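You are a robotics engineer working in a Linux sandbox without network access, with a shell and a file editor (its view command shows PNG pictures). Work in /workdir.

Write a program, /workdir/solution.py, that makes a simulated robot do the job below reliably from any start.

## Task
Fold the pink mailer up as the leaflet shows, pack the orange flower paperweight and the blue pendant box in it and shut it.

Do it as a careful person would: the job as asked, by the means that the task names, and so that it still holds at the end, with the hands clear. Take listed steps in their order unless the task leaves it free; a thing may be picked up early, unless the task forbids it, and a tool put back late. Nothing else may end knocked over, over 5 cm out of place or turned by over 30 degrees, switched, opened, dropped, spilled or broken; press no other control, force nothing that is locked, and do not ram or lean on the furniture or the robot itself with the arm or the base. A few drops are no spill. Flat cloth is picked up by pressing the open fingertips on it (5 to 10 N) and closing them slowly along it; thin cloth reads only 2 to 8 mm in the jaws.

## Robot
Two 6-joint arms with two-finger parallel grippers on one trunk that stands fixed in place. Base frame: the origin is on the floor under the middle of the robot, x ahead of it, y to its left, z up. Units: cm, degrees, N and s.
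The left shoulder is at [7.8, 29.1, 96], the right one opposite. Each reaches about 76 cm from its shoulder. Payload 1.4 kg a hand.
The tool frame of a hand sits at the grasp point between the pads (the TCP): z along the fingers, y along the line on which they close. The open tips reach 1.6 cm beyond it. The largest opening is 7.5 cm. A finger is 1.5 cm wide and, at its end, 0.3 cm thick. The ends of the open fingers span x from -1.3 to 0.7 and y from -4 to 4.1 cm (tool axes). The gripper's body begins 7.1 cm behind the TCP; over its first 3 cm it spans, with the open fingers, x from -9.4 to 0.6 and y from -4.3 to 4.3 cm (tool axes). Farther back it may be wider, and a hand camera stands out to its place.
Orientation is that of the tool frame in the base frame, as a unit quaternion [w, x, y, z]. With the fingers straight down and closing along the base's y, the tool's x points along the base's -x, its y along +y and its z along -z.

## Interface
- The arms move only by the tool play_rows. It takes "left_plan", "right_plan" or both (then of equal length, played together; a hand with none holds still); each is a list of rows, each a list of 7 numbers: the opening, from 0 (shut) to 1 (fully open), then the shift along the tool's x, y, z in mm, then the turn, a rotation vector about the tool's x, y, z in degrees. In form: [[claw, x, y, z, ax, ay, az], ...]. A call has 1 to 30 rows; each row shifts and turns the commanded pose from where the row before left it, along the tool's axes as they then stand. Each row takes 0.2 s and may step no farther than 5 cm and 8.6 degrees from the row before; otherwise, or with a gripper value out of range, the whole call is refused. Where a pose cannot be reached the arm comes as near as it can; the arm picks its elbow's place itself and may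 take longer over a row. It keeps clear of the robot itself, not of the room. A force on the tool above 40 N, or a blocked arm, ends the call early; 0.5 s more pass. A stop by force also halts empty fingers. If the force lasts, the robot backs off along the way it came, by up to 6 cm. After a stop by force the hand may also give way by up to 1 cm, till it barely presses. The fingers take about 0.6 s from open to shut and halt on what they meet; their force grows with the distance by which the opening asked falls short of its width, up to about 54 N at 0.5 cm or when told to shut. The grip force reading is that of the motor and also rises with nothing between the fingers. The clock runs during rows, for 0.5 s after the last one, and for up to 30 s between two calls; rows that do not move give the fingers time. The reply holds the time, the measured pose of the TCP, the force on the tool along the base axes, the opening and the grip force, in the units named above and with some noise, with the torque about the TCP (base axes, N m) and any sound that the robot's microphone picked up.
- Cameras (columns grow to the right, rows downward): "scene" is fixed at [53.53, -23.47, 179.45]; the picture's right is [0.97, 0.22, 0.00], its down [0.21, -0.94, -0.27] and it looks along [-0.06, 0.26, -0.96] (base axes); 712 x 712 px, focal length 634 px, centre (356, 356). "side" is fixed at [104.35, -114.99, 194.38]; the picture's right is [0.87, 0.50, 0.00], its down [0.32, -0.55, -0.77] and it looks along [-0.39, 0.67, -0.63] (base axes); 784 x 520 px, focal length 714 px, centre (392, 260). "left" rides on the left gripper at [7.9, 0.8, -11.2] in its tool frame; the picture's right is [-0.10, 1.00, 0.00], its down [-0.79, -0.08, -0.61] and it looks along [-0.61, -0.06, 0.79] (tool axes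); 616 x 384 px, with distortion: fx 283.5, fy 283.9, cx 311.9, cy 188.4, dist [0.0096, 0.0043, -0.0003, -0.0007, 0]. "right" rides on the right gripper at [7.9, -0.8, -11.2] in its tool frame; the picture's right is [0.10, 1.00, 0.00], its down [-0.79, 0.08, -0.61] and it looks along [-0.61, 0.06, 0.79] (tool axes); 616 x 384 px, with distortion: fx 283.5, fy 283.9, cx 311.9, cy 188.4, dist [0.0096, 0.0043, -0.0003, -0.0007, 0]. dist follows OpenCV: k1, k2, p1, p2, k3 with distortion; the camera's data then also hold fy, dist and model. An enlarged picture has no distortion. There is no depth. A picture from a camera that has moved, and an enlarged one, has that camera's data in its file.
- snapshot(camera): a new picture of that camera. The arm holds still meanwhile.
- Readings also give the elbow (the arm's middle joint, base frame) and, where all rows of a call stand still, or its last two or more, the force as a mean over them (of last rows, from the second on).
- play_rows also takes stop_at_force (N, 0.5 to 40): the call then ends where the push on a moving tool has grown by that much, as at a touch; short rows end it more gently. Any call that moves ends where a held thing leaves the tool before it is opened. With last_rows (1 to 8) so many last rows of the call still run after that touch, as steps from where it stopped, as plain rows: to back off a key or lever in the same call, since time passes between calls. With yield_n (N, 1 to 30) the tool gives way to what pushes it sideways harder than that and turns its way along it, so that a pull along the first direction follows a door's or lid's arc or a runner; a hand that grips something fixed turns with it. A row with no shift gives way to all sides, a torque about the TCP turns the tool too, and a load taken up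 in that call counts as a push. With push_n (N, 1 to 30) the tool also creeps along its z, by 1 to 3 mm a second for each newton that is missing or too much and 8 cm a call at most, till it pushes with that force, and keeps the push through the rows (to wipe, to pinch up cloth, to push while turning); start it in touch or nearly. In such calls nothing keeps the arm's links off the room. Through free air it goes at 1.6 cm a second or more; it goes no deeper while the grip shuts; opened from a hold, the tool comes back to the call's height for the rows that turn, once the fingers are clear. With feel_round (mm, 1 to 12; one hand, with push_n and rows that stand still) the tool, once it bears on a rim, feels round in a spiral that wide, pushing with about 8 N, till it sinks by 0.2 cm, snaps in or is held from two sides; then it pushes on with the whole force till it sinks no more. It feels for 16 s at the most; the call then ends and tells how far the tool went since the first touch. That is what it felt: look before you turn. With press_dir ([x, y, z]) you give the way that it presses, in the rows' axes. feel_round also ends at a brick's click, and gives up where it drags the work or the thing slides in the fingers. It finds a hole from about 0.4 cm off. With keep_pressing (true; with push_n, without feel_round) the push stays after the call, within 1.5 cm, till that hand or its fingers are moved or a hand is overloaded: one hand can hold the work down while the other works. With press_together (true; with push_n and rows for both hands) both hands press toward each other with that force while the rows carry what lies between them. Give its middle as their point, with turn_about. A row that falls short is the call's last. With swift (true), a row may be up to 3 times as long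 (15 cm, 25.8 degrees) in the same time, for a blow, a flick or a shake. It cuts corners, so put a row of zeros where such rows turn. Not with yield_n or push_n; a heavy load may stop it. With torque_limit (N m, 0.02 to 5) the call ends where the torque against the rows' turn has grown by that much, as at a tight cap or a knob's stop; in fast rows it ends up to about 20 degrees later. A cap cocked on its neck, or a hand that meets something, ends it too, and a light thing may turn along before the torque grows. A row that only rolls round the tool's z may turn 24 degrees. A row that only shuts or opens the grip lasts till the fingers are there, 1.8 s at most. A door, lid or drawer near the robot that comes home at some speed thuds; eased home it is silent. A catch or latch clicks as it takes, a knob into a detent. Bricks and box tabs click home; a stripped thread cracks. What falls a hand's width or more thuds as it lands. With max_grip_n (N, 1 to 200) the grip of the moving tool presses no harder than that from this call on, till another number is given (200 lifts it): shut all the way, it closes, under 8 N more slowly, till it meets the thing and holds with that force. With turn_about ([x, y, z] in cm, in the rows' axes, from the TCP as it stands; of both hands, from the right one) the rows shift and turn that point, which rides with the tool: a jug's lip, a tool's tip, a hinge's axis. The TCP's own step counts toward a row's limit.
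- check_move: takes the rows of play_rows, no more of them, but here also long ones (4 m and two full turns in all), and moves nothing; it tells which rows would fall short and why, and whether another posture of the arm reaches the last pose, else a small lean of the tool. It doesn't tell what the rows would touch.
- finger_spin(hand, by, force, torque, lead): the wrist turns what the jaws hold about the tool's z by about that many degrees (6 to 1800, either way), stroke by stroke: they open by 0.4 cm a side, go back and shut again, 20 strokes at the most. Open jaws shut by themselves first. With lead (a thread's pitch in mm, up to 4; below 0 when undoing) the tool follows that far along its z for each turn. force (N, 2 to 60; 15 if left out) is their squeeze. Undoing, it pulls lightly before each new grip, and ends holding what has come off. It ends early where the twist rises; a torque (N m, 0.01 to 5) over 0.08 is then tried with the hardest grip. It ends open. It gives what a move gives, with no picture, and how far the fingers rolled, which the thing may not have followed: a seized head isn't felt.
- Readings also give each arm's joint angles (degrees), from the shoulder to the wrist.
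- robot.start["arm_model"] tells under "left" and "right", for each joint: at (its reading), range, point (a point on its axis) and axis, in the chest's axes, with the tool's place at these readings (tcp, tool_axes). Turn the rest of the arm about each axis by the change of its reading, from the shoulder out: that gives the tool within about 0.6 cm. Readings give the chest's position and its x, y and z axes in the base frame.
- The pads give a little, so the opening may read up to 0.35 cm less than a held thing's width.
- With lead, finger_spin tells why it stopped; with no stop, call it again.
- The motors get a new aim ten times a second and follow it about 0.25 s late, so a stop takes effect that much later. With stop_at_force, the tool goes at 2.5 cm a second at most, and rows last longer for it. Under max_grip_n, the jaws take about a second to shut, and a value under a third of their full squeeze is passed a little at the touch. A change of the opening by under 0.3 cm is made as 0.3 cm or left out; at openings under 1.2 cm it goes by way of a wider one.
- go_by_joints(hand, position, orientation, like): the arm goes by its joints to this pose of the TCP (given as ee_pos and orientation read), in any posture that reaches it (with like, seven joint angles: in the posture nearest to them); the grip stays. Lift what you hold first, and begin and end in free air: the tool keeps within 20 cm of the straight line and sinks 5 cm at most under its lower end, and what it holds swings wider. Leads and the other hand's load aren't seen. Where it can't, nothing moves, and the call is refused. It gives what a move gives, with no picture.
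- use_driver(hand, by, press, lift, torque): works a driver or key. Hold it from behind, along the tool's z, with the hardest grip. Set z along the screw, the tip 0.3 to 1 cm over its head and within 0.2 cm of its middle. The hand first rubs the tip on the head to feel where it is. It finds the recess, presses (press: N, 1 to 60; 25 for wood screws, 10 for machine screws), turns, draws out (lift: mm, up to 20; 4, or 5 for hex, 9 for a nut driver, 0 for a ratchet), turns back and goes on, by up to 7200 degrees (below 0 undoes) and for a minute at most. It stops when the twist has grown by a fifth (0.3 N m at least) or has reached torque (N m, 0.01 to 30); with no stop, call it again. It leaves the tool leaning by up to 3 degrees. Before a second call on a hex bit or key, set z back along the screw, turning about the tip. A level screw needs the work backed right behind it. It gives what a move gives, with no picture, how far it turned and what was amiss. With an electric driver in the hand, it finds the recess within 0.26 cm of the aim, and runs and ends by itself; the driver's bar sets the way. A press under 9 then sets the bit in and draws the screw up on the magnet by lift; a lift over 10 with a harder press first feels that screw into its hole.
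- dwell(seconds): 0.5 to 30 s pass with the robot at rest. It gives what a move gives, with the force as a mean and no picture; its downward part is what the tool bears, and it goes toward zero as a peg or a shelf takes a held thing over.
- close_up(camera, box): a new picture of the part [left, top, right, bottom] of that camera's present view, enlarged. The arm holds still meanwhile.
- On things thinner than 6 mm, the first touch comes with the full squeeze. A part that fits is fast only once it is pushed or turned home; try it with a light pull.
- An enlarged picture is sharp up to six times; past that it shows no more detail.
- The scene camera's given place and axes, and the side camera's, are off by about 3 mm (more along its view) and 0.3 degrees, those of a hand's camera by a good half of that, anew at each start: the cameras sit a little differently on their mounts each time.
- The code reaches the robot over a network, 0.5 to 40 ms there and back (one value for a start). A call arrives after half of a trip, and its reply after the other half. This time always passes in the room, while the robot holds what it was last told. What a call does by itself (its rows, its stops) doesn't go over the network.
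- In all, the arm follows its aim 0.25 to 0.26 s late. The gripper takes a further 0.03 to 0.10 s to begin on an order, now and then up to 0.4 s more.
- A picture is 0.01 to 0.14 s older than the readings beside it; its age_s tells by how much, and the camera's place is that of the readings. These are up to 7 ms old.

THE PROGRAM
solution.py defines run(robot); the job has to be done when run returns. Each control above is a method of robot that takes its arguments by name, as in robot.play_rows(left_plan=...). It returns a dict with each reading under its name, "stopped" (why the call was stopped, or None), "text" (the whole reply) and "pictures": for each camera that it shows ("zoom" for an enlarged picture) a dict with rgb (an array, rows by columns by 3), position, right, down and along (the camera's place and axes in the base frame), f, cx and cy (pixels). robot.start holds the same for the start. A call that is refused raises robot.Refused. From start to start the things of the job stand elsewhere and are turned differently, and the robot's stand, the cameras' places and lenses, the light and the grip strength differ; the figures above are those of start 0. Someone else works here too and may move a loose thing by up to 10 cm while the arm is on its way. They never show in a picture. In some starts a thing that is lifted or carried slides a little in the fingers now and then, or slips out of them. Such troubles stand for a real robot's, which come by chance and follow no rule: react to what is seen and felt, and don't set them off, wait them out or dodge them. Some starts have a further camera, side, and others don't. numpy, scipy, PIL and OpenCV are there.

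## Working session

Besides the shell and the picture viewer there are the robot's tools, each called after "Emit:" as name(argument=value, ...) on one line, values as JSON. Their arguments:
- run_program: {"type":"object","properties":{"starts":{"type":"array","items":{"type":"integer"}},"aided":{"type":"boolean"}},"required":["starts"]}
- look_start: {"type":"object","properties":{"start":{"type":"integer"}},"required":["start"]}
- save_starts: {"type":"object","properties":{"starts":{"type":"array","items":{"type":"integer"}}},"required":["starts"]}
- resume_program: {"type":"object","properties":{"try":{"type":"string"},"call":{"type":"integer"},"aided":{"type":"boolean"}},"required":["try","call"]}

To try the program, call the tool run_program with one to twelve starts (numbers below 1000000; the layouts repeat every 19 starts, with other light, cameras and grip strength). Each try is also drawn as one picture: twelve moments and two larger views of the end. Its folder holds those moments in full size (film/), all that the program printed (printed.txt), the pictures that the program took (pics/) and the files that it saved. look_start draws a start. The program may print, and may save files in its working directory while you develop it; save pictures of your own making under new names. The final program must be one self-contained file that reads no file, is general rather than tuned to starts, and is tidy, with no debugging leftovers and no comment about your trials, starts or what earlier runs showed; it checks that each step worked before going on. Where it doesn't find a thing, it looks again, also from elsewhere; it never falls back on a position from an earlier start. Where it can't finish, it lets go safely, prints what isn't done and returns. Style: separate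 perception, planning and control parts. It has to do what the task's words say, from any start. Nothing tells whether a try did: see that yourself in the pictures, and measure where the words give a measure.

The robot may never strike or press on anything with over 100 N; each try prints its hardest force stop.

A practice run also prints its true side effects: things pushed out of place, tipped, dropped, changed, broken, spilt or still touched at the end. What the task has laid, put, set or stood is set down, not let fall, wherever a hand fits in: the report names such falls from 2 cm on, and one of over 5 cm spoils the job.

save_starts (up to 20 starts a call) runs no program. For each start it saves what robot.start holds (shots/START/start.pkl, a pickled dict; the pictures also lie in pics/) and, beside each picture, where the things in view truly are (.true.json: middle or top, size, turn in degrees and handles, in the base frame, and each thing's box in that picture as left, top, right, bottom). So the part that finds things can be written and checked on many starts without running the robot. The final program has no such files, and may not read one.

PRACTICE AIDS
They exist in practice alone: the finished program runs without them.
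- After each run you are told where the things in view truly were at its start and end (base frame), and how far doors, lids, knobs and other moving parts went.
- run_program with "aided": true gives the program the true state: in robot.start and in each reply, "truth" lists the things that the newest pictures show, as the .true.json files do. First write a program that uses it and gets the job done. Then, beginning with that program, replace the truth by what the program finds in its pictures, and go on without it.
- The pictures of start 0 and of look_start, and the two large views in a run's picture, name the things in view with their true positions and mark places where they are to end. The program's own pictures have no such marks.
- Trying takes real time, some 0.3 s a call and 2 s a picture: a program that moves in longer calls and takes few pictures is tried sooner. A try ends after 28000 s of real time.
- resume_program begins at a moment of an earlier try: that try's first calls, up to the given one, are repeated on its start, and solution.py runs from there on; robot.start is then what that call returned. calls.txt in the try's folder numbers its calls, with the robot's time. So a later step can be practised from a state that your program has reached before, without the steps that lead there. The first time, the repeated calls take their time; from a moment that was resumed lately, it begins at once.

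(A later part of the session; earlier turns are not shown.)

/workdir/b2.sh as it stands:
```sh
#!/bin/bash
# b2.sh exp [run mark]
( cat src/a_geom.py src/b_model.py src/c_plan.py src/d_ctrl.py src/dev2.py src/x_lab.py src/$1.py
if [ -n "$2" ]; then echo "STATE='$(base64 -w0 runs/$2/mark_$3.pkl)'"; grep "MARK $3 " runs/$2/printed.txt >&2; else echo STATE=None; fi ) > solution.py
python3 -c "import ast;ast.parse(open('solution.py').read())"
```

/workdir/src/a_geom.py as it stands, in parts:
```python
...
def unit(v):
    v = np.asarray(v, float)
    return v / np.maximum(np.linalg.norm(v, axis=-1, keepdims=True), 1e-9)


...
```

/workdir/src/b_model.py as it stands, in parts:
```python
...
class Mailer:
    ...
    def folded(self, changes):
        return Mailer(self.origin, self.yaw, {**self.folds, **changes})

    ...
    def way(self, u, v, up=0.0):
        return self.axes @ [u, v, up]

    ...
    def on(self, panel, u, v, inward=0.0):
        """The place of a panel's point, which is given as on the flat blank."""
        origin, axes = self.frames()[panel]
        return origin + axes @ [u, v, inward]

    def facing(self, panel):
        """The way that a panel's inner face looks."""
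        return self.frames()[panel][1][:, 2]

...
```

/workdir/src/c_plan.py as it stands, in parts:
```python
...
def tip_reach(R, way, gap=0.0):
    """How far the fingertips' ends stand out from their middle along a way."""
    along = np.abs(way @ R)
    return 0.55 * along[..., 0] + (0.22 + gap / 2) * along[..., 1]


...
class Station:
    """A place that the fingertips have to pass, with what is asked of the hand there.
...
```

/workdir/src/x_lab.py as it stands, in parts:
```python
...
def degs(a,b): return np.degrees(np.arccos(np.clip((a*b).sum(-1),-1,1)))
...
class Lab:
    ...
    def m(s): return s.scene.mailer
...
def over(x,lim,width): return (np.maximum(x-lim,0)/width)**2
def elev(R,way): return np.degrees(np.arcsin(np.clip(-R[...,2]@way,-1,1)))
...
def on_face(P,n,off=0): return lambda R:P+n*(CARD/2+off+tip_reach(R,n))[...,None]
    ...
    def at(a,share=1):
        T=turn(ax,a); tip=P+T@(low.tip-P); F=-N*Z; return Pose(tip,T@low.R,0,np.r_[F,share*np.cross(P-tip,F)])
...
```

```bash
cd /workdir && cat src/x_lab.py; cat src/e25.py src/e24.py src/e23.py; cat tools/off.py
```

```text
def proj(p,P):
    d=np.asarray(P,float)-p['position']; z=d@p['along']
    return np.stack([p['cx']+p['f']*(d@p['right'])/z,p['cy']+p.get('fy',p['f'])*(d@p['down'])/z],-1)
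def undist(p):
    if 'dist' not in p: return p
    K=np.array([[p['f'],0,p['cx']],[0,p['fy'],p['cy']],[0,0,1]])
    return {**{k:v for k,v in p.items() if k!='dist'},'rgb':cv2.undistort(p['rgb'],K,np.array(p['dist']))}
def pinkness(rgb):
    f=rgb.astype(np.float32)+2; return (f[...,0]-f[...,1])/f[...,0]-np.maximum(0,f[...,1]-f[...,2])/f[...,0]*1.5
def moved(p,x,c):
    R=rot_exp(x[3:]); return {**p,'position':c+x[:3]+R@(p['position']-c),**{k:R@p[k] for k in ('right','down','along')}}
def flat_samples():
    S=20; m=np.zeros((45*S,45*S),np.uint8)
    for n,P in PANELS.items(): cv2.fillPoly(m,[np.round((P[3][:,:2]+[22,15])*S).astype(np.int32)],1)
    pts=[];nr=[]
    for n,P in PANELS.items():
        P=P[3][:,:2]
        for a,b in zip(P,np.roll(P,-1,0)):
            L=np.linalg.norm(b-a); k=max(1,int(L/.4)); d=(b-a)/L; nn=np.array([d[1],-d[0]])
            for t in (np.arange(k)+.5)/k:
                x=a+t*(b-a)
                if not any(m[tuple(np.round((x+nn*e+[22,15])*S).astype(int)[::-1])] for e in (.15,.4,.8)): pts.append([*x,.3]); nr.append([*nn,0])
    return np.array(pts),np.array(nr)
def fit_flat(p,Mp,MR,c,x0=None):
    p=undist(p); pts,nr=flat_samples(); P=Mp+pts@MR.T; N=nr@MR.T
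    pk=cv2.GaussianBlur(pinkness(p['rgb']),(0,0),.8); lum=p['rgb'].max(-1).astype(np.float32); H,W=pk.shape
    x=np.zeros(6) if x0 is None else x0.copy()
    for L in (30,30,20,12,8,5,4,4):
        q=moved(p,x,c); Pz=P
        uv=proj(q,Pz); n=proj(q,Pz+N*.05)-uv; tt=proj(q,Pz+np.cross(N,[0,0,1])*.05)-uv; n2=tt[:,::-1]*[1,-1]; n=n2*np.sign((n2*n).sum(1))[:,None]; n/=np.linalg.norm(n,axis=1)[:,None]
        t=np.arange(-L-3,L+3.1,.5); S=(uv[:,None]+t[None,:,None]*n[:,None]).astype(np.float32)
        a=cv2.remap(pk,S[...,0],S[...,1],1,borderValue=np.nan); l=cv2.remap(lum,S[...,0],S[...,1],1)
        g=np.nan_to_num(a[:,4:-8]-a[:,8:-4])*((l[:,12:]>.6*l[:,:-12])&(a[:,:-12]>.15)&(a[:,12:]<.13))
        k=g.argmax(1); ok=(g.max(1)>.06)&((Pz-q['position'])@q['along']>3); d=t[k+6]
        J=np.stack([((proj(moved(p,x+np.eye(6)[i]*.01,c),Pz)-uv)*n).sum(1)/.01 for i in range(6)],1)[ok]; r=d[ok]; dx=np.zeros(6)
        for _ in range(8):
            w=1/(1+((r-J@dx)/max(.7,L/5))**2); Wp=np.diag([1,1,1,.1,.1,.1])
            dx=np.linalg.solve(J.T@(J*w[:,None])+Wp,J.T@(w*r)-Wp@x)
        x+=dx
    return x,ok.sum(),np.median(np.abs(r-J@dx))
def degs(a,b): return np.degrees(np.arccos(np.clip((a*b).sum(-1),-1,1)))
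def lean_cost(way,width): return lambda R:(degs(-R[...,2],unit(way))/width)**2
class Lab:
    def __init__(s,robot):
        s.body=Body(Counted(robot)); s.cams={k:v for k,v in robot.start['pictures'].items()}; s.scene=Scene(true_mailer(s.body.robot),{})
    @property
    def m(s): return s.scene.mailer
    @property
    def r(s): return s.body.robot
    def snap(s,cam): s.cams[cam]=s.r.snapshot(camera=cam)['pictures'][cam]; return s.cams[cam]
    def zoom(s,cam,P,half):
        c=dict(s.cams[cam])
        if cam in SIDE:
            tip,R=s.body.arms[cam].pose; y=SIDE[cam]
            c.update(position=tip+R@(np.array([7.9,.8*y,-11.2])-TIP),right=R@[-.1*y,1,0],down=R@[-.79,-.08*y,-.61],along=R@[-.61,-.06*y,.79])
        u=proj(c,P); r=half*c['f']/((np.asarray(P)-c['position'])@c['along']); H,W=c['rgb'].shape[:2]
        return s.r.close_up(camera=cam,box=[int(max(0,u[0]-r)),int(max(0,u[1]-r)),int(min(W,u[0]+r)),int(min(H,u[1]+r))])['pictures']['zoom']
    def sync(s,tag='',P=None,half=20,cam='scene'):
        if P is not None: s.zoom(cam,s.m.at(*P),half)
        t=true_mailer(s.r); print(tag,'| moved',((t.origin-s.m.origin)@s.m.axes)[:2],t.yaw-s.m.yaw,'tilt',s.r.T['pink mailer']['tilt'],short(t.folds)); return t
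    def look(s,tag='',P=(0,3,3),half=22): s.scene.mailer=s.sync(tag,P,half)
    def loc(s,h): return (s.body.arms[h].tip-s.m.origin)@s.m.axes
    def show(s,h,tag=''):
        a=s.body.arms[h]; print(tag,h,'tip',s.loc(h),'err',(a.tip-a.aim.tip)@s.m.axes,'F',a.force@s.m.axes,'gap',a.gap,a.grip)
    def descr(s,poses):
        out=[]
        for p in poses:
            f=-p.R[:,2]@s.m.axes; x=p.R[:,0]@s.m.axes; out.append(f'{degs(f,Z):.0f}@{np.degrees(np.arctan2(f[1],f[0])):.0f}/x{np.degrees(np.arctan2(x[1],x[0])):.0f}')
        return ' '.join(out)
    def plan(s,h,stations,**kw):
        c,poses,balls=Course(s.scene,h,stations,**kw).best(s.body.arms[OTHER[h]].balls(),s.body.arms[h].aim_joints); print('plan',h,round(c,1),s.descr(poses)); assert c<60; return poses
    def calib(s,h):
        A=[];y=[]; arm=s.body.arms[h]; m=s.m; home=unit((np.array([6,30*SIDE[h],0])-m.origin)*[1,1,0]); lat=np.cross(Z,home)
        for P,way,x in (((-SIDE[h]*6,2,7),Z+.3*home,home),((0,0,7),Z+.4*home+.5*lat,home-lat),((0,5,7),Z+.4*home-.5*lat,home+lat)):
            p=s.plan(h,[Station(m.at(*P),lambda R:lean_cost(way,15)(R)+(degs(R[...,0],unit(x))/40)**2)])[0]
            s.body.travel(s.scene,h,p); s.body.move(h,[p,p]); c=s.snap(h); tip=arm.read_pose[0]
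            x,n,e=fit_flat(c,m.origin,m.axes,tip); J=jacobian(h,arm.read_joints); W=np.array([1,1,1,.2,.2,.2]); A.append(J*W[:,None]); y.append(x*W)
        A=np.vstack(A);y=np.concatenate(y); q=arm.aim_joints-arm.offset; arm.offset=np.linalg.solve(A.T@A+1e-4*np.eye(6),A.T@y); print('calib',h,arm.offset,np.abs(y-A@arm.offset).max())
        arm.aim=Pose(*forward(h,q+arm.offset),arm.aim.gap)
    def drag(s,h,uv,xy,yaw,N=6,gap=7):
        m=s.m; goal=Mailer(xy,yaw,m.folds); k=np.linspace(0,1,4); ms=[Mailer(m.origin+t*(goal.origin-m.origin),m.yaw+t*(yaw-m.yaw),m.folds) for t in k]
        A=np.array([turn(Z,a)@turn(Y,t)@FINGERS_DOWN for a in range(0,360,15) for t in range(-40,41,10)]); cost=np.abs(degs(-A[...,2],Z))/30
        for mm in ms:
            R=mm.axes@A; q,sp=inverse(h,mm.at(*uv,.3),R); cost=cost+tightness((sp-7)/5)+tightness(s.scene.clearance(arm_balls(h,q,gap),mm,('base',),s.body.arms[OTHER[h]].balls()))
        a=A[cost.argmin()]; print('drag',cost.min()); P=[Pose(mm.at(*uv,.3)+Z*tip_reach(mm.axes@a,Z),mm.axes@a,gap,-N*Z) for mm in ms]
        s.body.travel(s.scene,h,P[0].but(3*Z,load=NO_LOAD)); s.body.move(h,[P[0].but(load=NO_LOAD),P[0]],step=1); s.body.move(h,P[1:],step=1,swing=3)
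        s.body.move(h,[P[-1].but(load=NO_LOAD),P[-1].but(4*Z,load=NO_LOAD)],step=1.5); s.scene.mailer=goal
def begin(robot): return Lab(robot) if STATE is None else restore(robot)
def hold_plan(j,h,points,other,gap=0,touching=('base',)):
    best=None
    for k,P in enumerate(points):
        st=[Station(lambda R,z=z:P+Z*(z+tip_reach(R,Z,gap))[...,None],lambda R:(degs(-R[...,2],Z)/35)**2+(np.abs(R[...,2,1])*gap*3)**2,gap,touching=touching,steady=9) for z in (2.5,0)]
        c=Course(j.scene,h,st).best(other,j.body.arms[h].aim_joints)
        if best is None or c[0]+.3*k<best[0]: best=(c[0]+.3*k,*c[1:])
    print('hold',h,round(best[0],1),j.descr(best[1]),(best[1][1].tip-j.m.origin)@j.m.axes); return best[1]
def hold(j,h,poses,N=12):
    j.body.travel(j.scene,h,poses[0]); j.body.move(h,[poses[1],poses[1].but(load=-N*Z)],step=1)
def unhold(j,h):
    a=j.body.arms[h].aim.but(load=NO_LOAD); j.body.move(h,[a,a.but(3*Z)],step=1.5)
def both(j,h,poses,hh,react,**kw):
    b=j.body; rows=[]; hr=[]; base=b.arms[hh].aim
    for p in poses:
        r=b.arms[h].rows_along([p],**kw); rows+=r
        L=np.r_[-react*p.load[:2],base.load[2:]]; a=b.arms[hh].aim.load
        for t in np.linspace(0,1,len(r)+1)[1:]: hr+=b.arms[hh].rows_to(base.but(load=a+t*(L-a)))
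    b.play({h:rows,hh:hr})
ANY=lambda R:np.zeros(len(R))
def upright(width=35): return lambda R:(degs(-R[...,2],Z)/width)**2
def over(x,lim,width): return (np.maximum(x-lim,0)/width)**2
def elev(R,way): return np.degrees(np.arcsin(np.clip(-R[...,2]@way,-1,1)))
def lift_attitudes(d,tilts=(4,8),turns=(0,)):
    ax=np.cross(d,Z); return np.array([turn(Z,w)@turn(ax,-t)@np.c_[x,np.cross(-Z,x),-Z] for t in tilts for w in turns for x in (ax,-ax)])
def face_liking(n,least=12):
    return lambda R:over(-elev(R,n),-least,10)+upright(50)(R)
def on_face(P,n,off=0): return lambda R:P+n*(CARD/2+off+tip_reach(R,n))[...,None]
def sweep_stations(m,panel,u,v,angles,**kw):
    out=[]
    for a in angles:
        mm=m.folded({panel:a}); n=-mm.facing(panel); lk=face_liking(n) if a>=100 else (lambda d:lambda R:over(-elev(R,d),-14,7)+upright(50)(R))(m.axes@PANELS[panel][2])
        out.append(Station(on_face(mm.on(panel,u,v),n),lk,mailer=mm.folded({panel:a+25}) if a<100 else mm,touching=(panel,),**kw))
    return out
def pair(j,h,stations,points,states,gap=0,attitudes=None,hold_on=('base',)):
    b=j.body; hh=OTHER[h]; work=Course(j.scene,h,stations,attitudes); _,_,free=work.best(); best=None
    for k,P in enumerate(points):
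        lk=lambda R:upright(38)(R)+(np.abs(R[...,2,1])*gap*3)**2
        st=[Station(on_face(P+2.5*Z,Z),lk,gap,touching=hold_on)]+[Station(on_face(P,Z),lambda R:lk(R)*.3,gap,mailer=mm,touching=hold_on,steady=30) for mm in states]
        holder=Course(j.scene,hh,st); c,hp,hb=holder.best(free[::max(1,len(free)//4)],b.arms[hh].aim_joints)
        c2,wp,wb=work.best(hb[1],b.arms[h].aim_joints); c,hp,hb=holder.best(wb,b.arms[hh].aim_joints)
        if best is None or c+c2+.5*k<best[0]: best=(c+c2+.5*k,c,c2,hp,wp,hb,st)
    if best[0]>=45: print(np.round(best[:3],1)); why(j,h,stations,attitudes,best[5][1]); print('   holder'); why(j,hh,best[6]); raise Stuck('pair')
    print('pair',h,np.round(best[:3],1),'hold',(best[3][1].tip-j.m.origin)@j.m.axes,j.descr(best[3][:1]),'work',j.descr(best[4])); return best[3],best[4]
def fnote(j,h,E,d,panel,t):
    a=j.body.arms[h]; tip,R=a.pose; e=tip+R[:,1]*np.sign(R[:,1]@d)*a.gap/2-E; print('  ',t,'finger',round(e@d,2),round(e[2],2),'gap',a.gap,a.grip,'F',round(a.force@d,1),a.force[2],'ang',j.r.T[panel]['now'])
def lift_stations(m,panel,u,v,gap=5,tilt=10):
    d=m.axes@PANELS[panel][2]; E=m.on(panel,u,v)*[1,1,0]+TABLE*Z; A=lift_attitudes(d,(tilt,)); n=lambda R:R[...,1]*np.sign(R[...,1]@d)[...,None]
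    low=lambda x,z:lambda R:E+d*x+Z*(z+.25*sin(tilt))-n(R)*gap/2
    return [Station(low(x,z),ANY,gap,touching=(panel,),steady=30,attitudes=A) for x,z in((1.2,2),(0,0),(-1,4))]
def do_lift(j,h,wp,panel,u,v,r,top=54,G=4,ff=6,da=3,log=False):
    b=j.body; hh=OTHER[h]; arm=b.arms[h]; m=j.m; d=m.axes@PANELS[panel][2]; low=wp[1]; N=lambda t:fnote(j,h,true_mailer(j.r).folded({panel:0}).on(panel,u,v)*[1,1,0]+TABLE*Z,d,panel,t)
    b.travel(j.scene,h,wp[0]); b.move(h,[low.but(.8*d+.3*Z),low.but(.8*d-.4*Z)],step=.5); low=low.but(Z*(arm.tip-low.tip)[2]); N('down')
    b.move(h,[low.but(.8*d+.1*Z),low.but(.05*Z,load=-1.5*d)],step=.3); N('edge')
    both(j,h,[low.but(load=-ff*k*d-2*k*Z) for k in(.5,.75,1)],hh,1); N('ff')
    low=low.but(gap=0 if G else None); b.move(h,[low.but(load=-ff*d-2.5*Z)]*3,max_grip_n=G or 200); N('shut')
    arc=lambda a:low.but(r*((cos(a)-1)*d+sin(a)*Z),load=-np.interp(a,[25,55],[ff,2])*(d+.5*sin(a)*Z)+Z*min(1,a/4-1))
    A=np.arange(da,top+1,da)
    for part in (np.array_split(A,6) if log else [A]): both(j,h,[arc(a) for a in part],hh,1); N(part[-1])
    a=arm.aim.but(gap=7,load=NO_LOAD); both(j,h,[a],hh,1); b.move(h,[a,a.but(d),a.but(3*Z+1.5*d)],max_grip_n=200)
def give(arm,way):
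    q=arm.aim_joints; J=jacobian(arm.hand,q)[:3]; t=J.T@np.degrees(way)/100
    return way@J@np.degrees(t/JOINT_STIFFNESS)
def follow(j,h,poses,ways,force=1.,most=9,tol=.3,log=None,step=.8):
    b=j.body; arm=b.arms[h]
    for k,(p,n) in enumerate(zip(poses,ways)):
        for t in range(3):
            both(j,h,[p.but(load=force*n)],OTHER[h],1,step=step,swing=4); e=(p.tip-arm.tip)@n; f0=force; force=np.clip(force+.8*e/give(arm,n),0,most)
            if log: (j.zoom(*log[0]) if t==0 and not isinstance(log[0],str) else 0); print('  ',k,'f',round(f0,1),'e',round(e,2),(p.tip-arm.tip)@j.m.axes,[j.r.T[x]['now'] for x in log if isinstance(x,str)])
            if e<(tol if k==len(poses)-1 else 3*tol) or f0>=most: break
    return force
def wedge_stations(m,wall,s,angles=(30,60,90,120,145,164),u=6.5):
    sv=1 if wall=='back wall' else -1; ear=('right ' if s>0 else 'left ')+wall.split()[0]+' ear'; d=m.way(s,0); T=(wall,ear); v=sv*8.2
    lk=lambda R:over(-elev(R,d),-47,5)+(R[:,:,0]@d/.4)**2+(R[:,2,0]/.25)**2
    low=lambda uu,z:lambda R:m.at(s*uu,v)+Z*(z+tip_reach(R,Z))[:,None]
    out=[Station(low(14.6,2),lk,touching=T),Station(low(14.2,.15),lk,touching=T,steady=30),Station(low(9,.15),lk,mailer=m.folded({ear:60}),touching=T,steady=30)]
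    for a in angles:
        mm=m.folded({wall:a,ear:10 if a>100 else 45}); n=-mm.facing(wall)
        lk2=(lambda R,a=a:over(-elev(R,d),-(45 if a<45 else 30),6)+over(elev(R,m.way(0,-sv)),0,8)) if a<75 else face_liking(n,10)
        out.append(Station(on_face(mm.on(wall,s*u,sv*(8.6 if a<45 else 9.3)),n),lk2,mailer=mm,touching=T+(('lid',ear.split()[0]+' lid wing') if sv>0 else ())))
    return out
def release(j,h,up=3): unhold(j,h)
def grip_attitudes(n,spread=60,slack=(0,)):
    a=unit(np.cross(n,Z)); dn=np.cross(a,n); dn=dn*-np.sign(dn[2]); out=[]
    for e in slack:
        for phi in range(-spread,spread+1,10):
            z=dn*cos(phi)+a*sin(phi)
            for y in(n,-n): out.append(turn(a,e)@np.c_[np.cross(y,z),y,z])
    return np.array(out)
def shift_by_wall(j,h,xy,yaw):
    b=j.body; m=j.m; p='front wall'; ms=[Mailer(m.origin+t*(np.r_[xy,TABLE]-m.origin),m.yaw+t*(yaw-m.yaw),m.folds) for t in np.linspace(0,1,4)]; best=None
    for u in(-3,3):
        g=lambda mm:mm.on(p,u,-8.3); T=(p,)
        st=[Station(g(m)+4.5*Z,upright(),3,touching=T),Station(g(m),ANY,3,touching=T,steady=30)]+[Station(g(mm),ANY,.3,mm,T,steady=30,turned=turn(Z,mm.yaw-m.yaw)) for mm in ms[1:]]
        c=Course(j.scene,h,st,grip_attitudes(m.facing(p))).best(b.arms[OTHER[h]].balls(),b.arms[h].aim_joints); best=c if best is None or c[0]<best[0] else best
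    P=best[1]; print('shift',round(best[0],1),j.descr(P)); b.travel(j.scene,h,P[0]); b.move(h,[P[1]]); b.move(h,[P[1].but(gap=0)]*3,max_grip_n=20); j.show(h,'grip')
    b.move(h,[q.but(gap=0) for q in P[2:]],step=2,swing=5); b.move(h,[P[-1].but(gap=3)]*3+[P[-1].but(4.5*Z,gap=3)]); j.scene.mailer=ms[-1]
def straddle_plan(j,h,panel,u,v,top=32,g=7.4):
    m=j.m; d=m.axes@PANELS[panel][2]; ax=np.cross(d,Z); E=m.on(panel,u,v)*[1,1,0]+(TABLE+CARD)*Z; P=E-d*(g-.5)
    A=np.array([turn(d,t)@np.c_[x,np.cross(-Z,x),-Z] for t in range(-30,31,6) for x in (ax,-ax)])
    out=lambda R:R[...,1]*np.sign(R[...,1]@d)[...,None]
    place=lambda z:lambda R:P+out(R)*g/2+Z*(z+.55*np.abs(R[...,2,0]))[...,None]
    lk=lambda R:(R[...,2,0]/.3)**2; T=tuple(PANELS)
    st=[Station(place(z),lk,g,touching=T,steady=60,turned=turn(ax,a)) for z,a in((2.5,-2.5),(0,-2.5),(0,top/2),(0,top),(3,top))]
    c,p,_=Course(j.scene,h,st,A).best(j.body.arms[OTHER[h]].balls(),j.body.arms[h].aim_joints); return c,p,P,d,ax
def straddle(j,h,panel,u,v,top=32,N=22,G=13,da=2.5,log=True,hold_s=3):
    b=j.body; arm=b.arms[h]; c,wp,P,d,ax=straddle_plan(j,h,panel,u,v,top); print('straddle',panel,h,round(c,1),j.descr(wp[1:4:2])); assert c<40
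    def note(t):
        tip,R=arm.pose; o=R[:,1]*np.sign(R[:,1]@d); i=tip-o*arm.gap/2-P
        if log: print('  ',t,'inner',round(i@d,2),round(i[2],2),'roll',round(np.degrees(np.arcsin(o[2])),1),'gap',arm.gap,arm.grip,'F',round(arm.force@d,1),arm.force[2],'ang',j.r.T[panel]['now'])
    low=wp[1]; b.travel(j.scene,h,wp[0]); b.move(h,[low.but(.4*Z),low.but(load=-4*Z),low.but(load=-N*Z)],step=1); note('down')
    low=low.but(gap=0); b.move(h,[low.but(load=-N*Z)]*3,max_grip_n=G); note('shut')
    def at(a,share=1):
        T=turn(ax,a); tip=P+T@(low.tip-P); F=-N*Z; return Pose(tip,T@low.R,0,np.r_[F,share*np.cross(P-tip,F)])
    b.move(h,[at(0,k) for k in(.3,.6,.8,1)]); note('shift')
    for part in np.array_split(np.arange(da,top+2.6,da),5 if log else 1): b.move(h,[at(a) for a in part]); note(part[-1])
    if hold_s: b.wait(hold_s)
    a=arm.aim; b.move(h,[a.but(gap=7.5)]*3,max_grip_n=200); note('open'); b.move(h,[a.but(gap=7.5,load=NO_LOAD),wp[-1].but(gap=7.5)],step=1.5); note('up'); j.scene.mailer=j.m.folded({panel:16})
def k1_stations(m,s,angles):
    w=('left' if s<0 else 'right')+' lid wing'; d=m.way(s,0); T=(w,'lid'); K='back wall'
    lk=lambda mm:lambda R:over(elev(R,mm.facing('lid')),38,5)+(degs(-R[...,2],unit(d+.8*Z))/30)**2+(R[:,:,0]@d/.5)**2
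    low=lambda u,z:lambda R:m.at(s*u,16.3)+Z*(z+tip_reach(R,Z))[:,None]
    out=[Station(low(13.5,2.5),lk(m),touching=T),Station(low(13.2,.15),lk(m),touching=T,steady=20),Station(low(10.3,.15),lk(m),mailer=m.folded({w:60}),touching=T,steady=20)]
    for a in angles:
        mm=m.folded({K:a}); out.append(Station(on_face(mm.on(w,s*10.2,16.3),-mm.facing(w)),lk(mm),mailer=mm,touching=T))
    return out
def k2_stations(m,u,angles):
    K='back wall'; out=[]
    for a in angles:
        mm=m.folded({K:a}); n=-mm.facing(K); v=np.interp(a,[90,130],[14.5,10]); out.append(Station(on_face(mm.on(K,u,v),n),face_liking(n,8),mailer=mm,touching=(K,'lid')))
    return out
def why(j,h,stations,attitudes=None,other=None):
    c=Course(j.scene,h,stations,attitudes); names=['up']*4+['fore']*7+['wrist']*4+['palm']*11+['cam']*4+['fing']*30
    for s,(cost,q,tips,R,balls) in zip(stations,c.options):
        if other is not None: cost=cost+tightness(arm_clearance(balls,other))
        k=cost.argmin(); R=s.turned@R[k]; mm=s.mailer or j.m; D={n:d-RADII for n,d in {**mm.distances(balls[k]),'beam':BEAM.distance(balls[k])}.items()}; D['table']=balls[k][:,2]-TABLE-RADII
        D={n:np.where(FROM_TIP<(7 if n in s.touching else 2),9,d) for n,d in D.items()}; n=min(D,key=lambda n:D[n].min())
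        print('   cost %.0f like %.1f spare %.0f room %.1f'%(cost[k],s.liking(R[None])[0],inverse(h,tips[k],R)[1],j.scene.clearance(balls[k],s.mailer,s.touching)),n,names[D[n].argmin()],'%.1f'%D[n].min(),j.descr([Pose(tips[k],R,0)]),'' if other is None else 'other %.1f'%arm_clearance(balls[k],other))

def ear_stations(m,ear,angles):
    s=1 if 'right' in ear else -1; sv=1 if 'back' in ear else -1; out=[]; T=(ear,)
    for a in angles:
        mm=m.folded({ear:a}); n=-mm.facing(ear); o=mm.frames()[ear][1]@[s,0,0]
        lk=lambda R,n=n,o=o:np.minimum(over(-elev(R,n),-10,8),.5+over(-elev(R,n),25,6)+over(-elev(R,o),-35,6))+upright(50)(R)
        out.append(Station(on_face(mm.on(ear,s*11.7,sv*7.5),n),lk,mailer=mm,touching=T))
    f=out[0]; n=-m.folded({ear:angles[0]}).facing(ear)
    return [Station(lambda R,k=k:f.place(R)+1.2*n-k*R[...,2],f.liking,mailer=m,touching=T if k==0 else (),steady=20) for k in(5,0)]+out
def sweep(j,h,stations,points,states,panel,angles,first,N=18,force=1.5,most=4,wait=10,back=None,log=(),**kw):
    b=j.body; hh=OTHER[h]; m=j.m; hp,wp=pair(j,h,stations,points,states,**kw); hold(j,hh,hp,N)
    b.travel(j.scene,h,wp[0]); b.move(h,wp[1:first],step=.8)
    f=follow(j,h,wp[first:],[m.folded({panel:a}).facing(panel) for a in angles],force=force,most=most,log=list(log),step=1.2); print('  f',round(f,1),j.r.T[panel]['now']); b.wait(wait)
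    k=min(range(len(angles)),key=lambda i:abs(angles[i]-back)); P=wp[first+k:][::-1][1:]; e=P[-1]
    both(j,h,P+[e.but(-.5*m.folded({panel:angles[k]}).facing(panel)-5*e.R[:,2])],hh,1,step=1.5); unhold(j,hh)
    j.scene.mailer=m.folded({panel:.58*angles[-1]}); b.rest(j.scene,h); b.rest(j.scene,hh); j.look(SHORT(panel))
def do_F(j,h='left',top=151,u=-2.5):
    m=j.m; p='front wall'; a0=m.folds[p]; d=m.way(0,-1)
    if a0>65:
        A=(a0+5,100,115,130,140,top); w=sweep_stations(m,p,u,-9.3,A); w=[Station(m.on(p,u,-9.3,-2)+z*Z,w[0].liking) for z in(3,0)]+w; first=2
    else:
        A=(25,45,70,90,110,125,138,top); lk=lambda R:over(-elev(R,d),-38,5)+upright(60)(R)+(R[:,:,0]@d/.4)**2; first=3
        w=[Station(lambda R,v=v,z=z:m.at(u,v)+Z*(z+tip_reach(R,Z))[:,None],lk,touching=(p,)) for v,z in((-12.5,3),(-11.8,.15),(-9.3,.15))]+sweep_stations(m,p,u,-9.3,A); w[3].liking=lk
    s=SIDE[h]; sweep(j,h,w,[m.at(s*a,v,.15) for a,v in((1,2.5),(3,2.5),(5,2.5))],[m,m.folded({p:top})],p,A,first,most=14,back=75)
def do_K(j,h='left',top=97,log=()):
    m=j.m; K='back wall'; A=(12,28,45,62,80,top); s=SIDE[h]
    sweep(j,h,k1_stations(m,-s,A),[m.at(s*u,v,.15) for u,v in((1,0),(3,-1),(5,-1))],[m,m.folded({K:top})],K,A,3,most=3,back=45,log=log)
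def do_ear(j,ear,top=152,log=()):
    m=j.m; h=ear.split()[0]; a0=m.folds[ear]; A=list(np.linspace(a0,top,int((top-a0)/24)+2)); s=SIDE[h]
    sweep(j,h,ear_stations(m,ear,A),[m.at(s*u,v,.15) for u,v in((2,0),(4,0),(6,0))],[m],ear,A,2,force=1,most=4,back=70,log=log)
BOTH_FINGERS=np.r_[FINGER_BALLS,FINGER_BALLS*[1,-1,1,1]]
def against(mm,panel,u,v,give=.5,extra=(),**kw):
    o,ax=mm.frames()[panel]; P=mm.on(panel,u,v); n=-ax[:,2]
    def off(R):
        c=BOTH_FINGERS[:,:3]@transpose(R); best=tip_reach(R,n)
        for p in(panel,)+tuple(extra):
            o,ax=mm.frames()[p]; L=(P+c-o)@ax; b=np.maximum((L[...,:2]@PANEL_SIDES[p][:,:2].T+PANEL_SIDES[p][:,2]).max(-1),0); r=BOTH_FINGERS[:,3]
            best=np.maximum(best,np.where(b<r,np.sqrt(np.maximum(r*r-b*b,0))+L[...,2],-9).max(-1))
        return best
    lk=lambda R:((off(R)-tip_reach(R,n))/give)**2+over(-elev(R,n),-8,25)+upright(55)(R)
    return Station(lambda R:P+n*(CARD/2+off(R))[...,None],lk,mailer=mm,touching=(panel,)+tuple(extra),**kw)
def ear_stations(m,ear,angles):
    s=1 if 'right' in ear else -1; sv=1 if 'back' in ear else -1
    out=[against(m.folded({ear:a}),ear,s*12.1,sv*(7.6 if sv>0 else 6.6),.5 if sv>0 else .25) for a in angles]
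    f=out[0]; n=-m.folded({ear:angles[0]}).facing(ear)
    return [Station(lambda R,k=k:f.place(R)+.8*n-k*R[...,2],f.liking,mailer=m,touching=(ear,) if k==0 else (),steady=20) for k in(5,0)]+out
def k1_stations(m,s,angles):
    w=('left' if s<0 else 'right')+' lid wing'; d=m.way(s,0); T=(w,'lid'); K='back wall'
    lk=lambda mm:lambda R:over(elev(R,mm.facing('lid')),38,5)+(degs(-R[...,2],unit(d+.8*Z))/30)**2+(R[:,:,0]@d/.5)**2
    low=lambda u,z:lambda R:m.at(s*u,15.8)+Z*(z+tip_reach(R,Z))[:,None]
    out=[Station(low(13.5,2.5),lk(m),touching=T),Station(low(13.2,.15),lk(m),touching=T,steady=20),Station(low(10,.15),lk(m),mailer=m.folded({w:60}),touching=T,steady=20),
         Station(low(6,.3),lk(m),mailer=m.folded({w:60,K:6}),touching=T,steady=20,load=-1.5*d)]
    for a in angles:
        mm=m.folded({K:a,w:45}); out.append(Station(on_face(mm.on('lid',s*5.8,15.3),-mm.facing('lid')),lk(mm),mailer=mm,touching=T))
    return out
def do_K(j,h='left',top=97,log=()):
    m=j.m; K='back wall'; A=(12,28,45,62,80,top); s=SIDE[h]
    sweep(j,h,k1_stations(m,-s,A),[m.at(s*u,v,.15) for u,v in((1,0),(3,-1),(5,-1))],[m,m.folded({K:top})],K,A,4,N=20,most=3.5,back=45,log=log)
def run(robot):
    j=begin(robot); b=j.body; j.snap('scene'); m=j.m
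    do_K(j,log=[('left',m.at(-7,13,4),10),'back wall','lid','left lid wing']); mark(j,'K')
    e='left front ear'; do_ear(j,e,log=[e,'front wall']); mark(j,'LFE')
    for e in('right front ear','left back ear','right back ear'): do_ear(j,e); mark(j,SHORT(e))
def run(robot):
    j=begin(robot); b=j.body; j.snap('scene'); h='left'; hh='right'
    shift_by_wall(j,'left',(39,9),-82); b.rest(j.scene,'left'); j.look('shifted')
    straddle(j,h,'left lid wing',-12.08,16.5,N=26,G=20,top=40,log=False); j.look('W',(-8,14,1),10)
    straddle(j,h,'left inner wall',-19.88,0,N=26,G=20,top=42,log=False); b.rest(j.scene,h); j.look('L'); mark(j,'W')
    do_F(j); mark(j,'F'); do_K(j); mark(j,'K')
    for e in('left front ear','right front ear','left back ear','right back ear'): do_ear(j,e); mark(j,SHORT(e))
def run(robot):
    j=begin(robot); b=j.body; j.snap('scene');
    m=j.m; h='left'; hh='right'; p='front wall'; ear='left front ear'; d=m.way(0,-1); u=-2.5
    A=(85,100,115,130,140,150,158,166)
    w=sweep_stations(m,p,u,-9.3,A); w.insert(0,Station(m.on(p,u,-9.5,-2)+3*Z,w[0].liking))
    hp,wp=pair(j,h,w,[m.at(u,v,.15) for u,v in((3,2.5),(5,2.5),(5,4))],[m,m.folded({p:164})]); hold(j,hh,hp,16)
    b.travel(j.scene,h,wp[0]); b.move(h,[wp[1].but(d)]); j.zoom(h,m.at(-4,-6,1),8)
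    follow(j,h,wp[1:],[m.folded({p:a}).facing(p) for a in A],force=2,most=22,log=[p,ear]); j.sync('bent'); b.wait(12); j.sync('held'); j.zoom(h,m.at(-8,-4,1),6)
    both(j,h,[wp[6],wp[4],wp[2],wp[1].but(1.5*d),wp[0]],hh,1,step=1.5); unhold(j,hh); j.look('F'); b.rest(j.scene,h); b.rest(j.scene,hh); j.look('F'); mark(j,'F')
"""offline: exec solution.py with a kinematic stand-in robot"""
import pickle,sys,numpy as np,time,os
os.chdir('/tmp'); G={'__name__':'sol'}
import types; mod=types.ModuleType('sol'); sys.modules['sol']=mod; G=mod.__dict__
exec(compile(open('/workdir/solution.py').read(),'solution.py','exec'),G)
class Fake:
    Refused=RuntimeError
    def __init__(s): s.start=pickle.load(open('/workdir/shots/9/start.pkl','rb')); s.start['truth']=[]
    def __getattr__(s,n):
        def f(**kw):
            for h in('left','right'):
                if h+'_plan' in kw: assert 0<len(kw[h+'_plan'])<=30
            return {'stopped':None,'text':'','pictures':{**s.start['pictures'],'zoom':s.start['pictures']['scene']}}
        return f
def play(self,plans,**o):
    for h in plans:
        a=self.arms[h]; a.read_joints=a.aim_joints-a.offset; a.read_pose=G['forward'](h,a.read_joints)
    return True
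G['Body'].play=play
if 'Lab' in G: G['Lab'].look=lambda s,*a,**k:None
if __name__=='__main__':
    t=time.time(); G['run'](Fake()); print('cpu',round(time.time()-t,1))
```

View /workdir/pics/leaf.png

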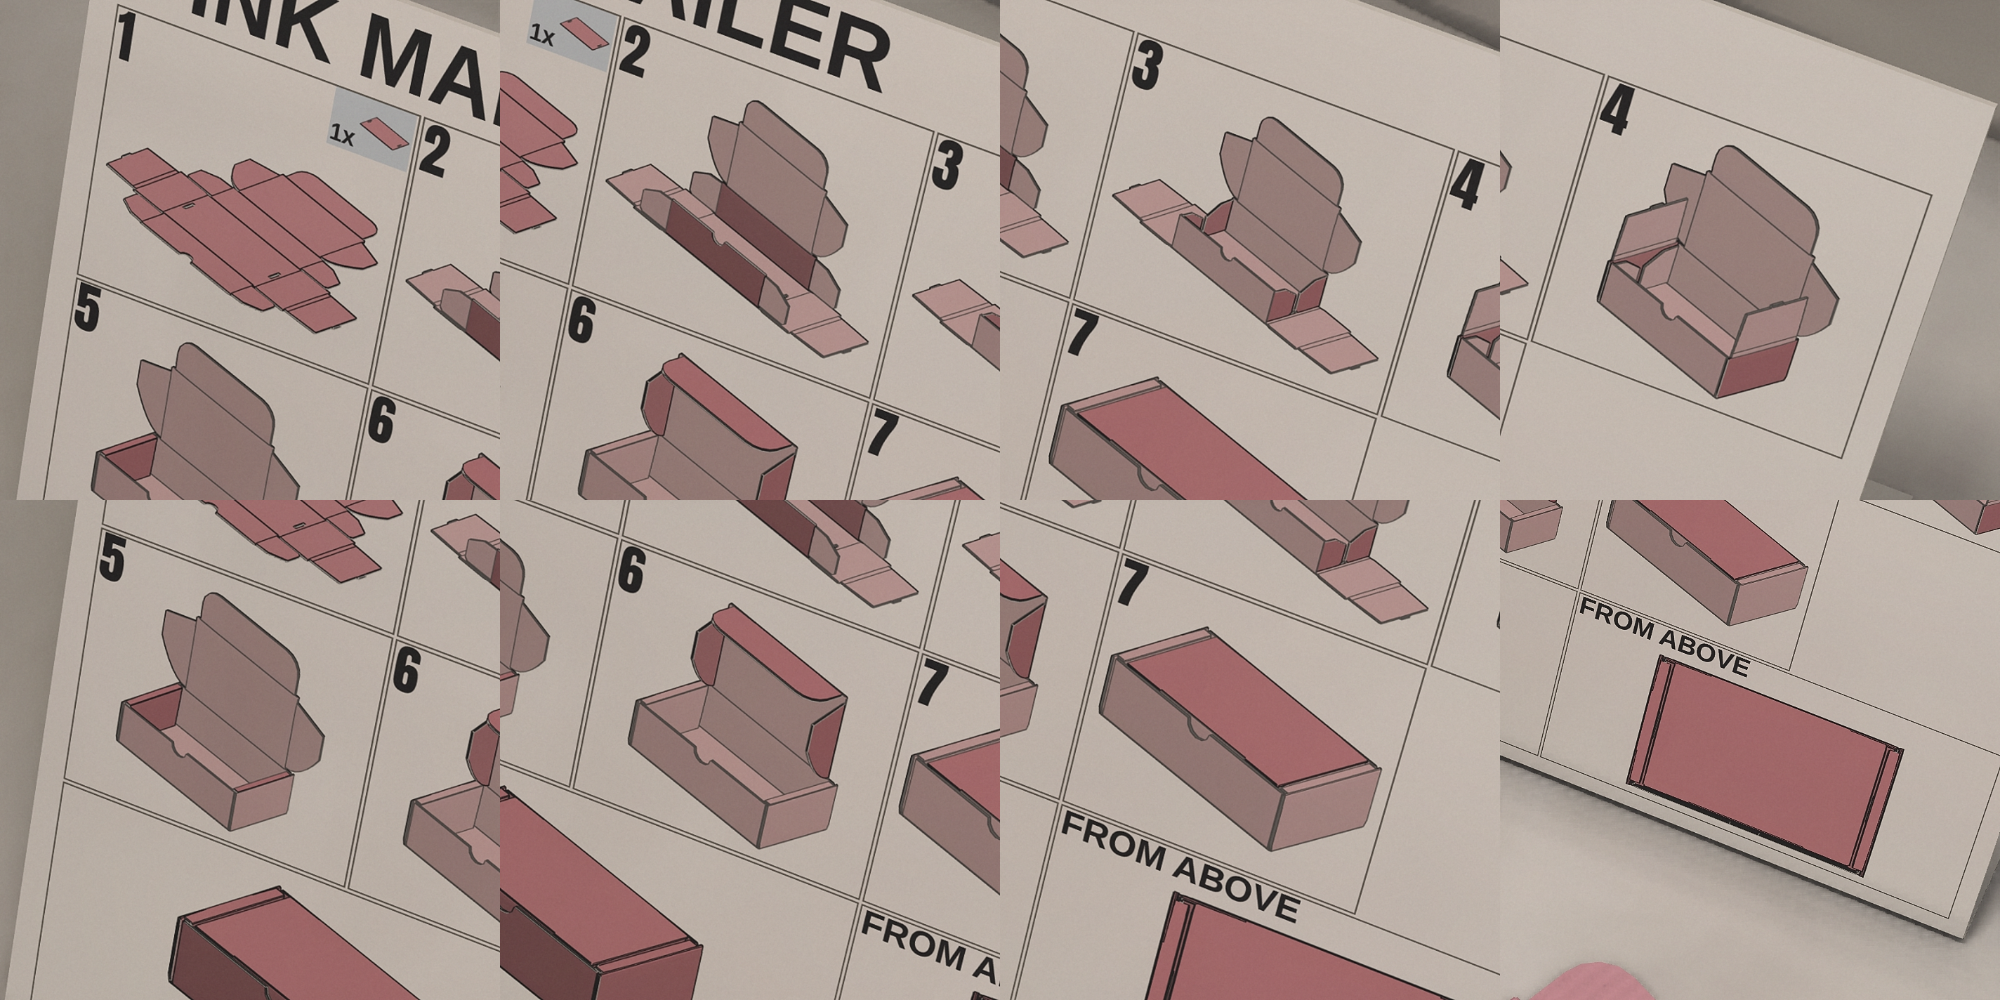

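View /workdir/start0/pics/000_scene.png

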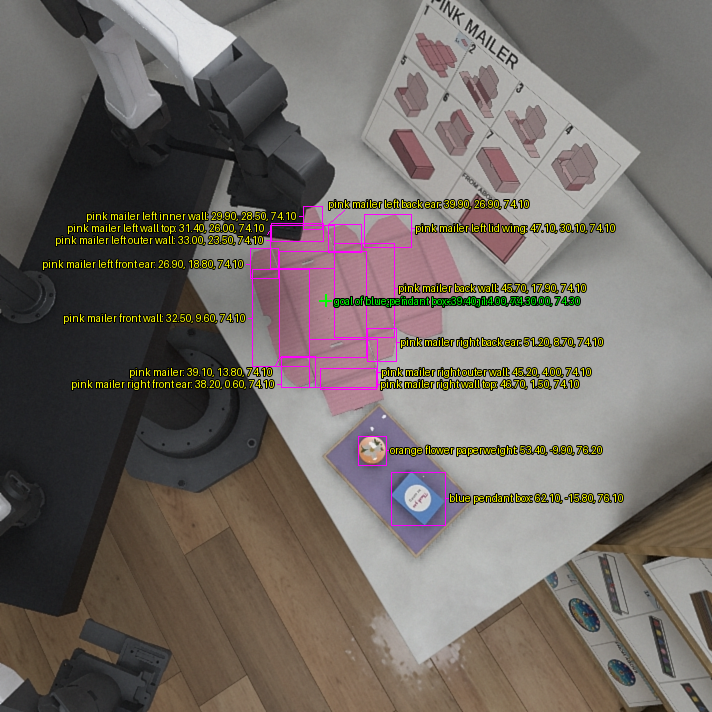

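```bash
cd /workdir && cat >> src/x_lab.py <<'EOF'
def k1_stations(m,s,angles):
    w=('left' if s<0 else 'right')+' lid wing'; d=m.way(s,0); T=(w,'lid'); K='back wall'
    lk=lambda mm:lambda R:over(elev(R,mm.facing('lid')),38,5)+(degs(-R[...,2],unit(d+.8*Z))/40)**2+(R[:,:,0]@d/.5)**2
    low=lambda u,z:lambda R:m.at(s*u,15.8)+Z*(z+tip_reach(R,Z))[:,None]
    out=[Station(low(13.5,2.5),lk(m),touching=T),Station(low(13.2,.15),lk(m),touching=T,steady=20),Station(low(10,.15),lk(m),mailer=m.folded({w:80}),touching=T,steady=20),
         Station(low(6,.3),lk(m),mailer=m.folded({w:90,K:6}),touching=T,steady=20,load=-1.5*d)]
    for a in angles:
        mm=m.folded({K:a,w:90}); out.append(Station(on_face(mm.on('lid',s*5.8,15.3),-mm.facing('lid')),lk(mm),mailer=mm,touching=T))
    return out
EOF
./b2.sh e25 042_start9 F && python3 tools/off.py
```

```text
pair left [18.7 12.6  6.1] hold [ 1.   -0.    0.47] 24@-68/x2 work 48@-167/x-86 48@-167/x-86 48@-167/x-86 48@-167/x-86 56@-169/x-85 56@-169/x-85 56@-169/x-85 56@-169/x-85 56@-169/x-85 56@180/x-90
   0 f 1.5 e 0.0 [-0.  0.  0.] [0.0, -0.0, 19.6]
   1 f 1.5 e -0.0 [ 0. -0. -0.] [0.0, -0.0, 19.6]
   2 f 1.5 e -0.0 [0. 0. 0.] [0.0, -0.0, 19.6]
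   3 f 1.5 e -0.0 [ 0.  0. -0.] [0.0, -0.0, 19.6]
   4 f 1.5 e 0.0 [ 0. -0.  0.] [0.0, -0.0, 19.6]
   5 f 1.5 e 0.0 [-0. -0.  0.] [0.0, -0.0, 19.6]
  f 1.5 0.0
TEXT 170 ['']
MARK K call 170 t 0
pair left [6.3 0.9 4.4] hold [6.   0.   0.43] 16@-30/x-91 work 24@-90/x-28 24@-90/x-28 24@-90/x-28 16@-90/x-29 16@-90/x-29 16@-90/x-29 8@-135/x-30 8@180/x-30 8@180/x-30 8@180/x-30 8@135/x-30
   0 f 1 e -0.0 [ 0. -0.  0.] [-27.5, 90.9]
   1 f 1.0 e 0.0 [0. 0. 0.] [-27.5, 90.9]
   2 f 1.0 e -0.0 [-0. -0.  0.] [-27.5, 90.9]
   3 f 1.0 e 0.0 [ 0.  0. -0.] [-27.5, 90.9]
   4 f 1.0 e 0.0 [-0.  0. -0.] [-27.5, 90.9]
   5 f 1.0 e 0.0 [ 0.  0. -0.] [-27.5, 90.9]
   6 f 1.0 e -0.0 [ 0.  0. -0.] [-27.5, 90.9]
   7 f 1.0 e 0.0 [-0. -0. -0.] [-27.5, 90.9]
   8 f 1.0 e -0.0 [ 0.  0. -0.] [-27.5, 90.9]
  f 1.0 -27.5
TEXT 171 ['']
MARK LFE call 171 t 0
pair right [6.5 0.9 4.6] hold [-6.   -0.    0.38] 8@-90/x-90 work 24@-90/x-152 24@-90/x-152 24@-90/x-152 16@-90/x-151 16@-90/x-151 16@-90/x-151 8@-45/x-150 8@-0/x-150 8@-0/x-150 8@-0/x-150 16@30/x-150
  f 1.0 -27.5
TEXT 172 ['']
MARK RFE call 172 t 0
pair left [17.2  0.9 15.8] hold [ 4.   -0.    0.43] 16@-30/x-91 work 32@162/x-32 32@162/x-32 32@144/x-29 32@162/x-32 32@180/x-34 24@-158/x-32 24@-158/x-32 24@-135/x-31 24@-135/x-31 32@-126/x-31
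  f 1.0 0.3
TEXT 173 ['']
MARK LBE call 173 t 0
pair right [41.9  0.8 40.7] hold [-4.    0.    0.46] 16@-120/x-89 work 40@-0/x-90 40@-0/x-90 40@-0/x-90 40@-0/x-90 40@-15/x-93 32@-36/x-94 32@-36/x-94 32@-36/x-94 32@-54/x-95 32@-54/x-95
  f 1.0 0.6
TEXT 174 ['']
MARK RBE call 174 t 0
cpu 14.5MARK F call 162 t 0
```

Emit:
resume_program(try="042_start9", call=162, aided=true)

```text
start 9: the program crashed; ended at 478 s after 82 calls; force stops 0; side effects: none; picture: runs/044_start9/film.png
truly, at the start (base frame, cm): pink mailer middle [41.8, 21.4, 74.1], turned -86.0 degrees; orange flower paperweight middle [52.8, -17.4, 76.2], turned -56.0 degrees; pink mailer inside top [42.2, 21.4, 74.3], turned -86.0 degrees; blue pendant box middle [61.5, -11.5, 76.1], turned -51.0 degrees; pink mailer front wall middle [34.1, 20.8, 74.1], turned to 0.0 degrees (shut 90.0, open 0.0); pink mailer left front ear middle [33.4, 31.5, 74.1], turned to -0.0 degrees (shut 90.0, open 0.0); pink mailer right front ear middle [35.0, 10.1, 74.1], turned to -0.0 degrees (shut 90.0, open 0.0); pink mailer left outer wall middle [41.0, 32.8, 74.1], turned to -0.0 degrees (shut 90.0, open 0.0); pink mailer right outer wall middle [42.7, 9.9, 74.1], turned to -0.0 degrees (shut 90.0, open 0.0); pink mailer left wall top middle [40.8, 35.8, 74.1], turned to -0.0 degrees (shut 90.0, open 0.0); pink mailer back wall middle [49.6, 21.9, 74.1], turned to -0.0 degrees (shut 90.0, open 0.0); pink mailer left inner wall middle [40.6, 38.7, 74.1], turned to -0.0 degrees (shut 90.0, open 0.0); pink mailer right wall top middle [42.9, 6.9, 74.1], turned to -0.0 degrees (shut 90.0, open 0.0); pink mailer left back ear middle [48.7, 32.6, 74.1], turned to 0.0 degrees (shut 90.0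, open 0.0); pink mailer right back ear middle [50.3, 11.2, 74.1], turned to 0.0 degrees (shut 90.0, open 0.0); pink mailer right inner wall middle [43.1, 4.0, 74.1], turned to -0.0 degrees (shut 90.0, open 0.0)
truly, at the end (base frame, cm): pink mailer middle [41.1, 6.7, 74.1], turned -87.0 degrees; orange flower paperweight middle [52.8, -17.4, 76.2], turned -56.0 degrees; pink mailer inside top [41.5, 6.7, 74.3], turned -87.0 degrees; blue pendant box middle [61.5, -11.5, 76.1], turned -51.0 degrees; pink mailer left inner wall middle [40.3, 23.8, 75.1], turned to 22.4 degrees (shut 90.0, open 0.0); pink mailer left front ear middle [37.4, 14.9, 77.0], turned to 92.2 degrees (shut 90.0, open 0.0); pink mailer left lid wing middle [52.4, 16.6, 82.2], turned to 27.5 degrees (shut 90.0, open 0.0); pink mailer left wall top middle [40.4, 21.1, 74.2], turned to 0.0 degrees (shut 90.0, open 0.0); pink mailer left back ear middle [46.0, 15.5, 77.5], turned to 85.9 degrees (shut 90.0, open 0.0); pink mailer left outer wall middle [40.6, 18.2, 74.2], turned to 0.0 degrees (shut 90.0, open 0.0); pink mailer front wall middle [35.5, 6.4, 76.7], turned to 81.2 degrees (shut 90.0, open 0.0); pink mailer right inner wall middle [41.8, -10.6, 74.9], turned to 17.1 degrees (shut 90.0, open 0.0); pink mailer tuck flap middle [58.4, 7.4, 86.8], turned to -0.8 degrees (shut 90.0, open 0.0); pink mailer lid middle [53.4, 7.2, 81.6], turned to 0.9 degrees (shut 90.0, open 0.0)
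truly, parts that move: pink mailer front wall turns from 90 (shut) to 0 (open) degrees: 0 at the start, 0 to 94 on the way, 81.2 at the end; pink mailer left front ear turns from 90 (shut) to 0 (open) degrees: -0 at the start, -27.5 to 154.6 on the way, 92.2 at the end; pink mailer right front ear turns from 90 (shut) to 0 (open) degrees: -0 at the start, -27.5 to 148.5 on the way, 88.3 at the end; pink mailer left outer wall turns from 90 (shut) to 0 (open) degrees: -0 at the start, -0 to -0 on the way, 0 at the end; pink mailer right outer wall turns from 90 (shut) to 0 (open) degrees: -0 at the start, -0 to 0.5 on the way, 0.3 at the end; pink mailer left wall top turns from 90 (shut) to 0 (open) degrees: -0 at the start, -0.1 to -0 on the way, 0 at the end; pink mailer back wall turns from 90 (shut) to 0 (open) degrees: -0 at the start, -0 to 101.9 on the way, 45.5 at the end; pink mailer left inner wall turns from 90 (shut) to 0 (open) degrees: -0 at the start, -0 to 22.4 on the way, 22.4 at the end
162/x-35 32@-144/x-33 32@-144/x-33 32@-144/x-33 40@-135/x-33
  f 3.1 143.1
LBE | moved [0. 0.] 0.0 tilt 0 FW=81 BW=46 RFE=88 RIW=17 LFE=92 LBE=86 LIW=22 LLW=28
MARK LBE call 244 t 0
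[117.7   1.2 116.5]
   cost 7 like 5.7 spare 12 room 1.8 right lid wing fing 3.5 32@18/x177 other 11.1
   cost 72 like 7.7 spare 18 room -0.7 right lid wing fing 0.6 40@-0/x-37 other 10.5
   cost 20 like 13.3 spare 13 room 0.1 right lid wing palm 0.8 32@-0/x-90 other 12.8
   cost 4 like 2.5 spare 18 room 1.1 right lid wing palm 2.0 40@-0/x-90 other 13.4
   cost 1 like 0.7 spare 20 room 1.6 right lid wing palm 2.2 40@-0/x-90 other 11.9
   cost 0 like 0.2 spare 23 room 3.1 right back ear fing 4.3 24@-0/x-148 other 6.3
   cost 0 like 0.1 spare 25 room 4.6 right front ear fing 4.5 16@-30/x-149 other 3.8
   cost 0 like 0.0 spare 16 room 2.8 right lid wing palm 3.4 8@-45/x-120 other 3.0
   cost 0 like 0.1 spare 19 room 3.8 back wall fing 3.7 16@-60/x-91 other 2.2
   cost 0 like 0.2 spare 23 room 2.9 back wall fing 2.7 24@-45/x-93 other 2.4
   holder
   cost 0 like 0.0 spare 24 room 4.9 table fing 4.9 0@0/x-180 
   cost 0 like 0.0 spare 25 room 2.7 table fing 2.3 0@0/x-180 
Traceback (most recent call last):
  File "solution.py", line 914, in run
    for e in('right front ear','left back ear','right back ear'): do_ear(j,e); mark(j,SHORT(e))
                                                                  ~~~~~~^^^^^
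  File "solution.py", line 872, in do_ear
    sweep(j,h,ear_stations(m,ear,A),[m.at(s*u,v,.15) for u,v in((2,0),(4,0),(6,0))],[m],ear,A,2,force=1,most=4,back=70,log=log)
    ~~~~~^^^^^^^^^^^^^^^^^^^^^^^^^^^^^^^^^^^^^^^^^^^^^^^^^^^^^^^^^^^^^^^^^^^^^^^^^^^^^^^^^^^^^^^^^^^^^^^^^^^^^^^^^^^^^^^^^^^^^^
  File "solution.py", line 853, in sweep
    b=j.body; hh=OTHER[h]; m=j.m; hp,wp=pair(j,h,stations,points,states,**kw); hold(j,hh,hp,N)
                                        ~~~~^^^^^^^^^^^^^^^^^^^^^^^^^^^^^^^^^
  File "solution.py", line 747, in pair
    if best[0]>=45: print(np.round(best[:3],1)); why(j,h,stations,attitudes,best[5][1]); print('   holder'); why(j,hh,best[6]); raise Stuck('pair')
                                                                                                                                ^^^^^^^^^^^^^^^^^^^
<run_path>.Stuck: pair
```

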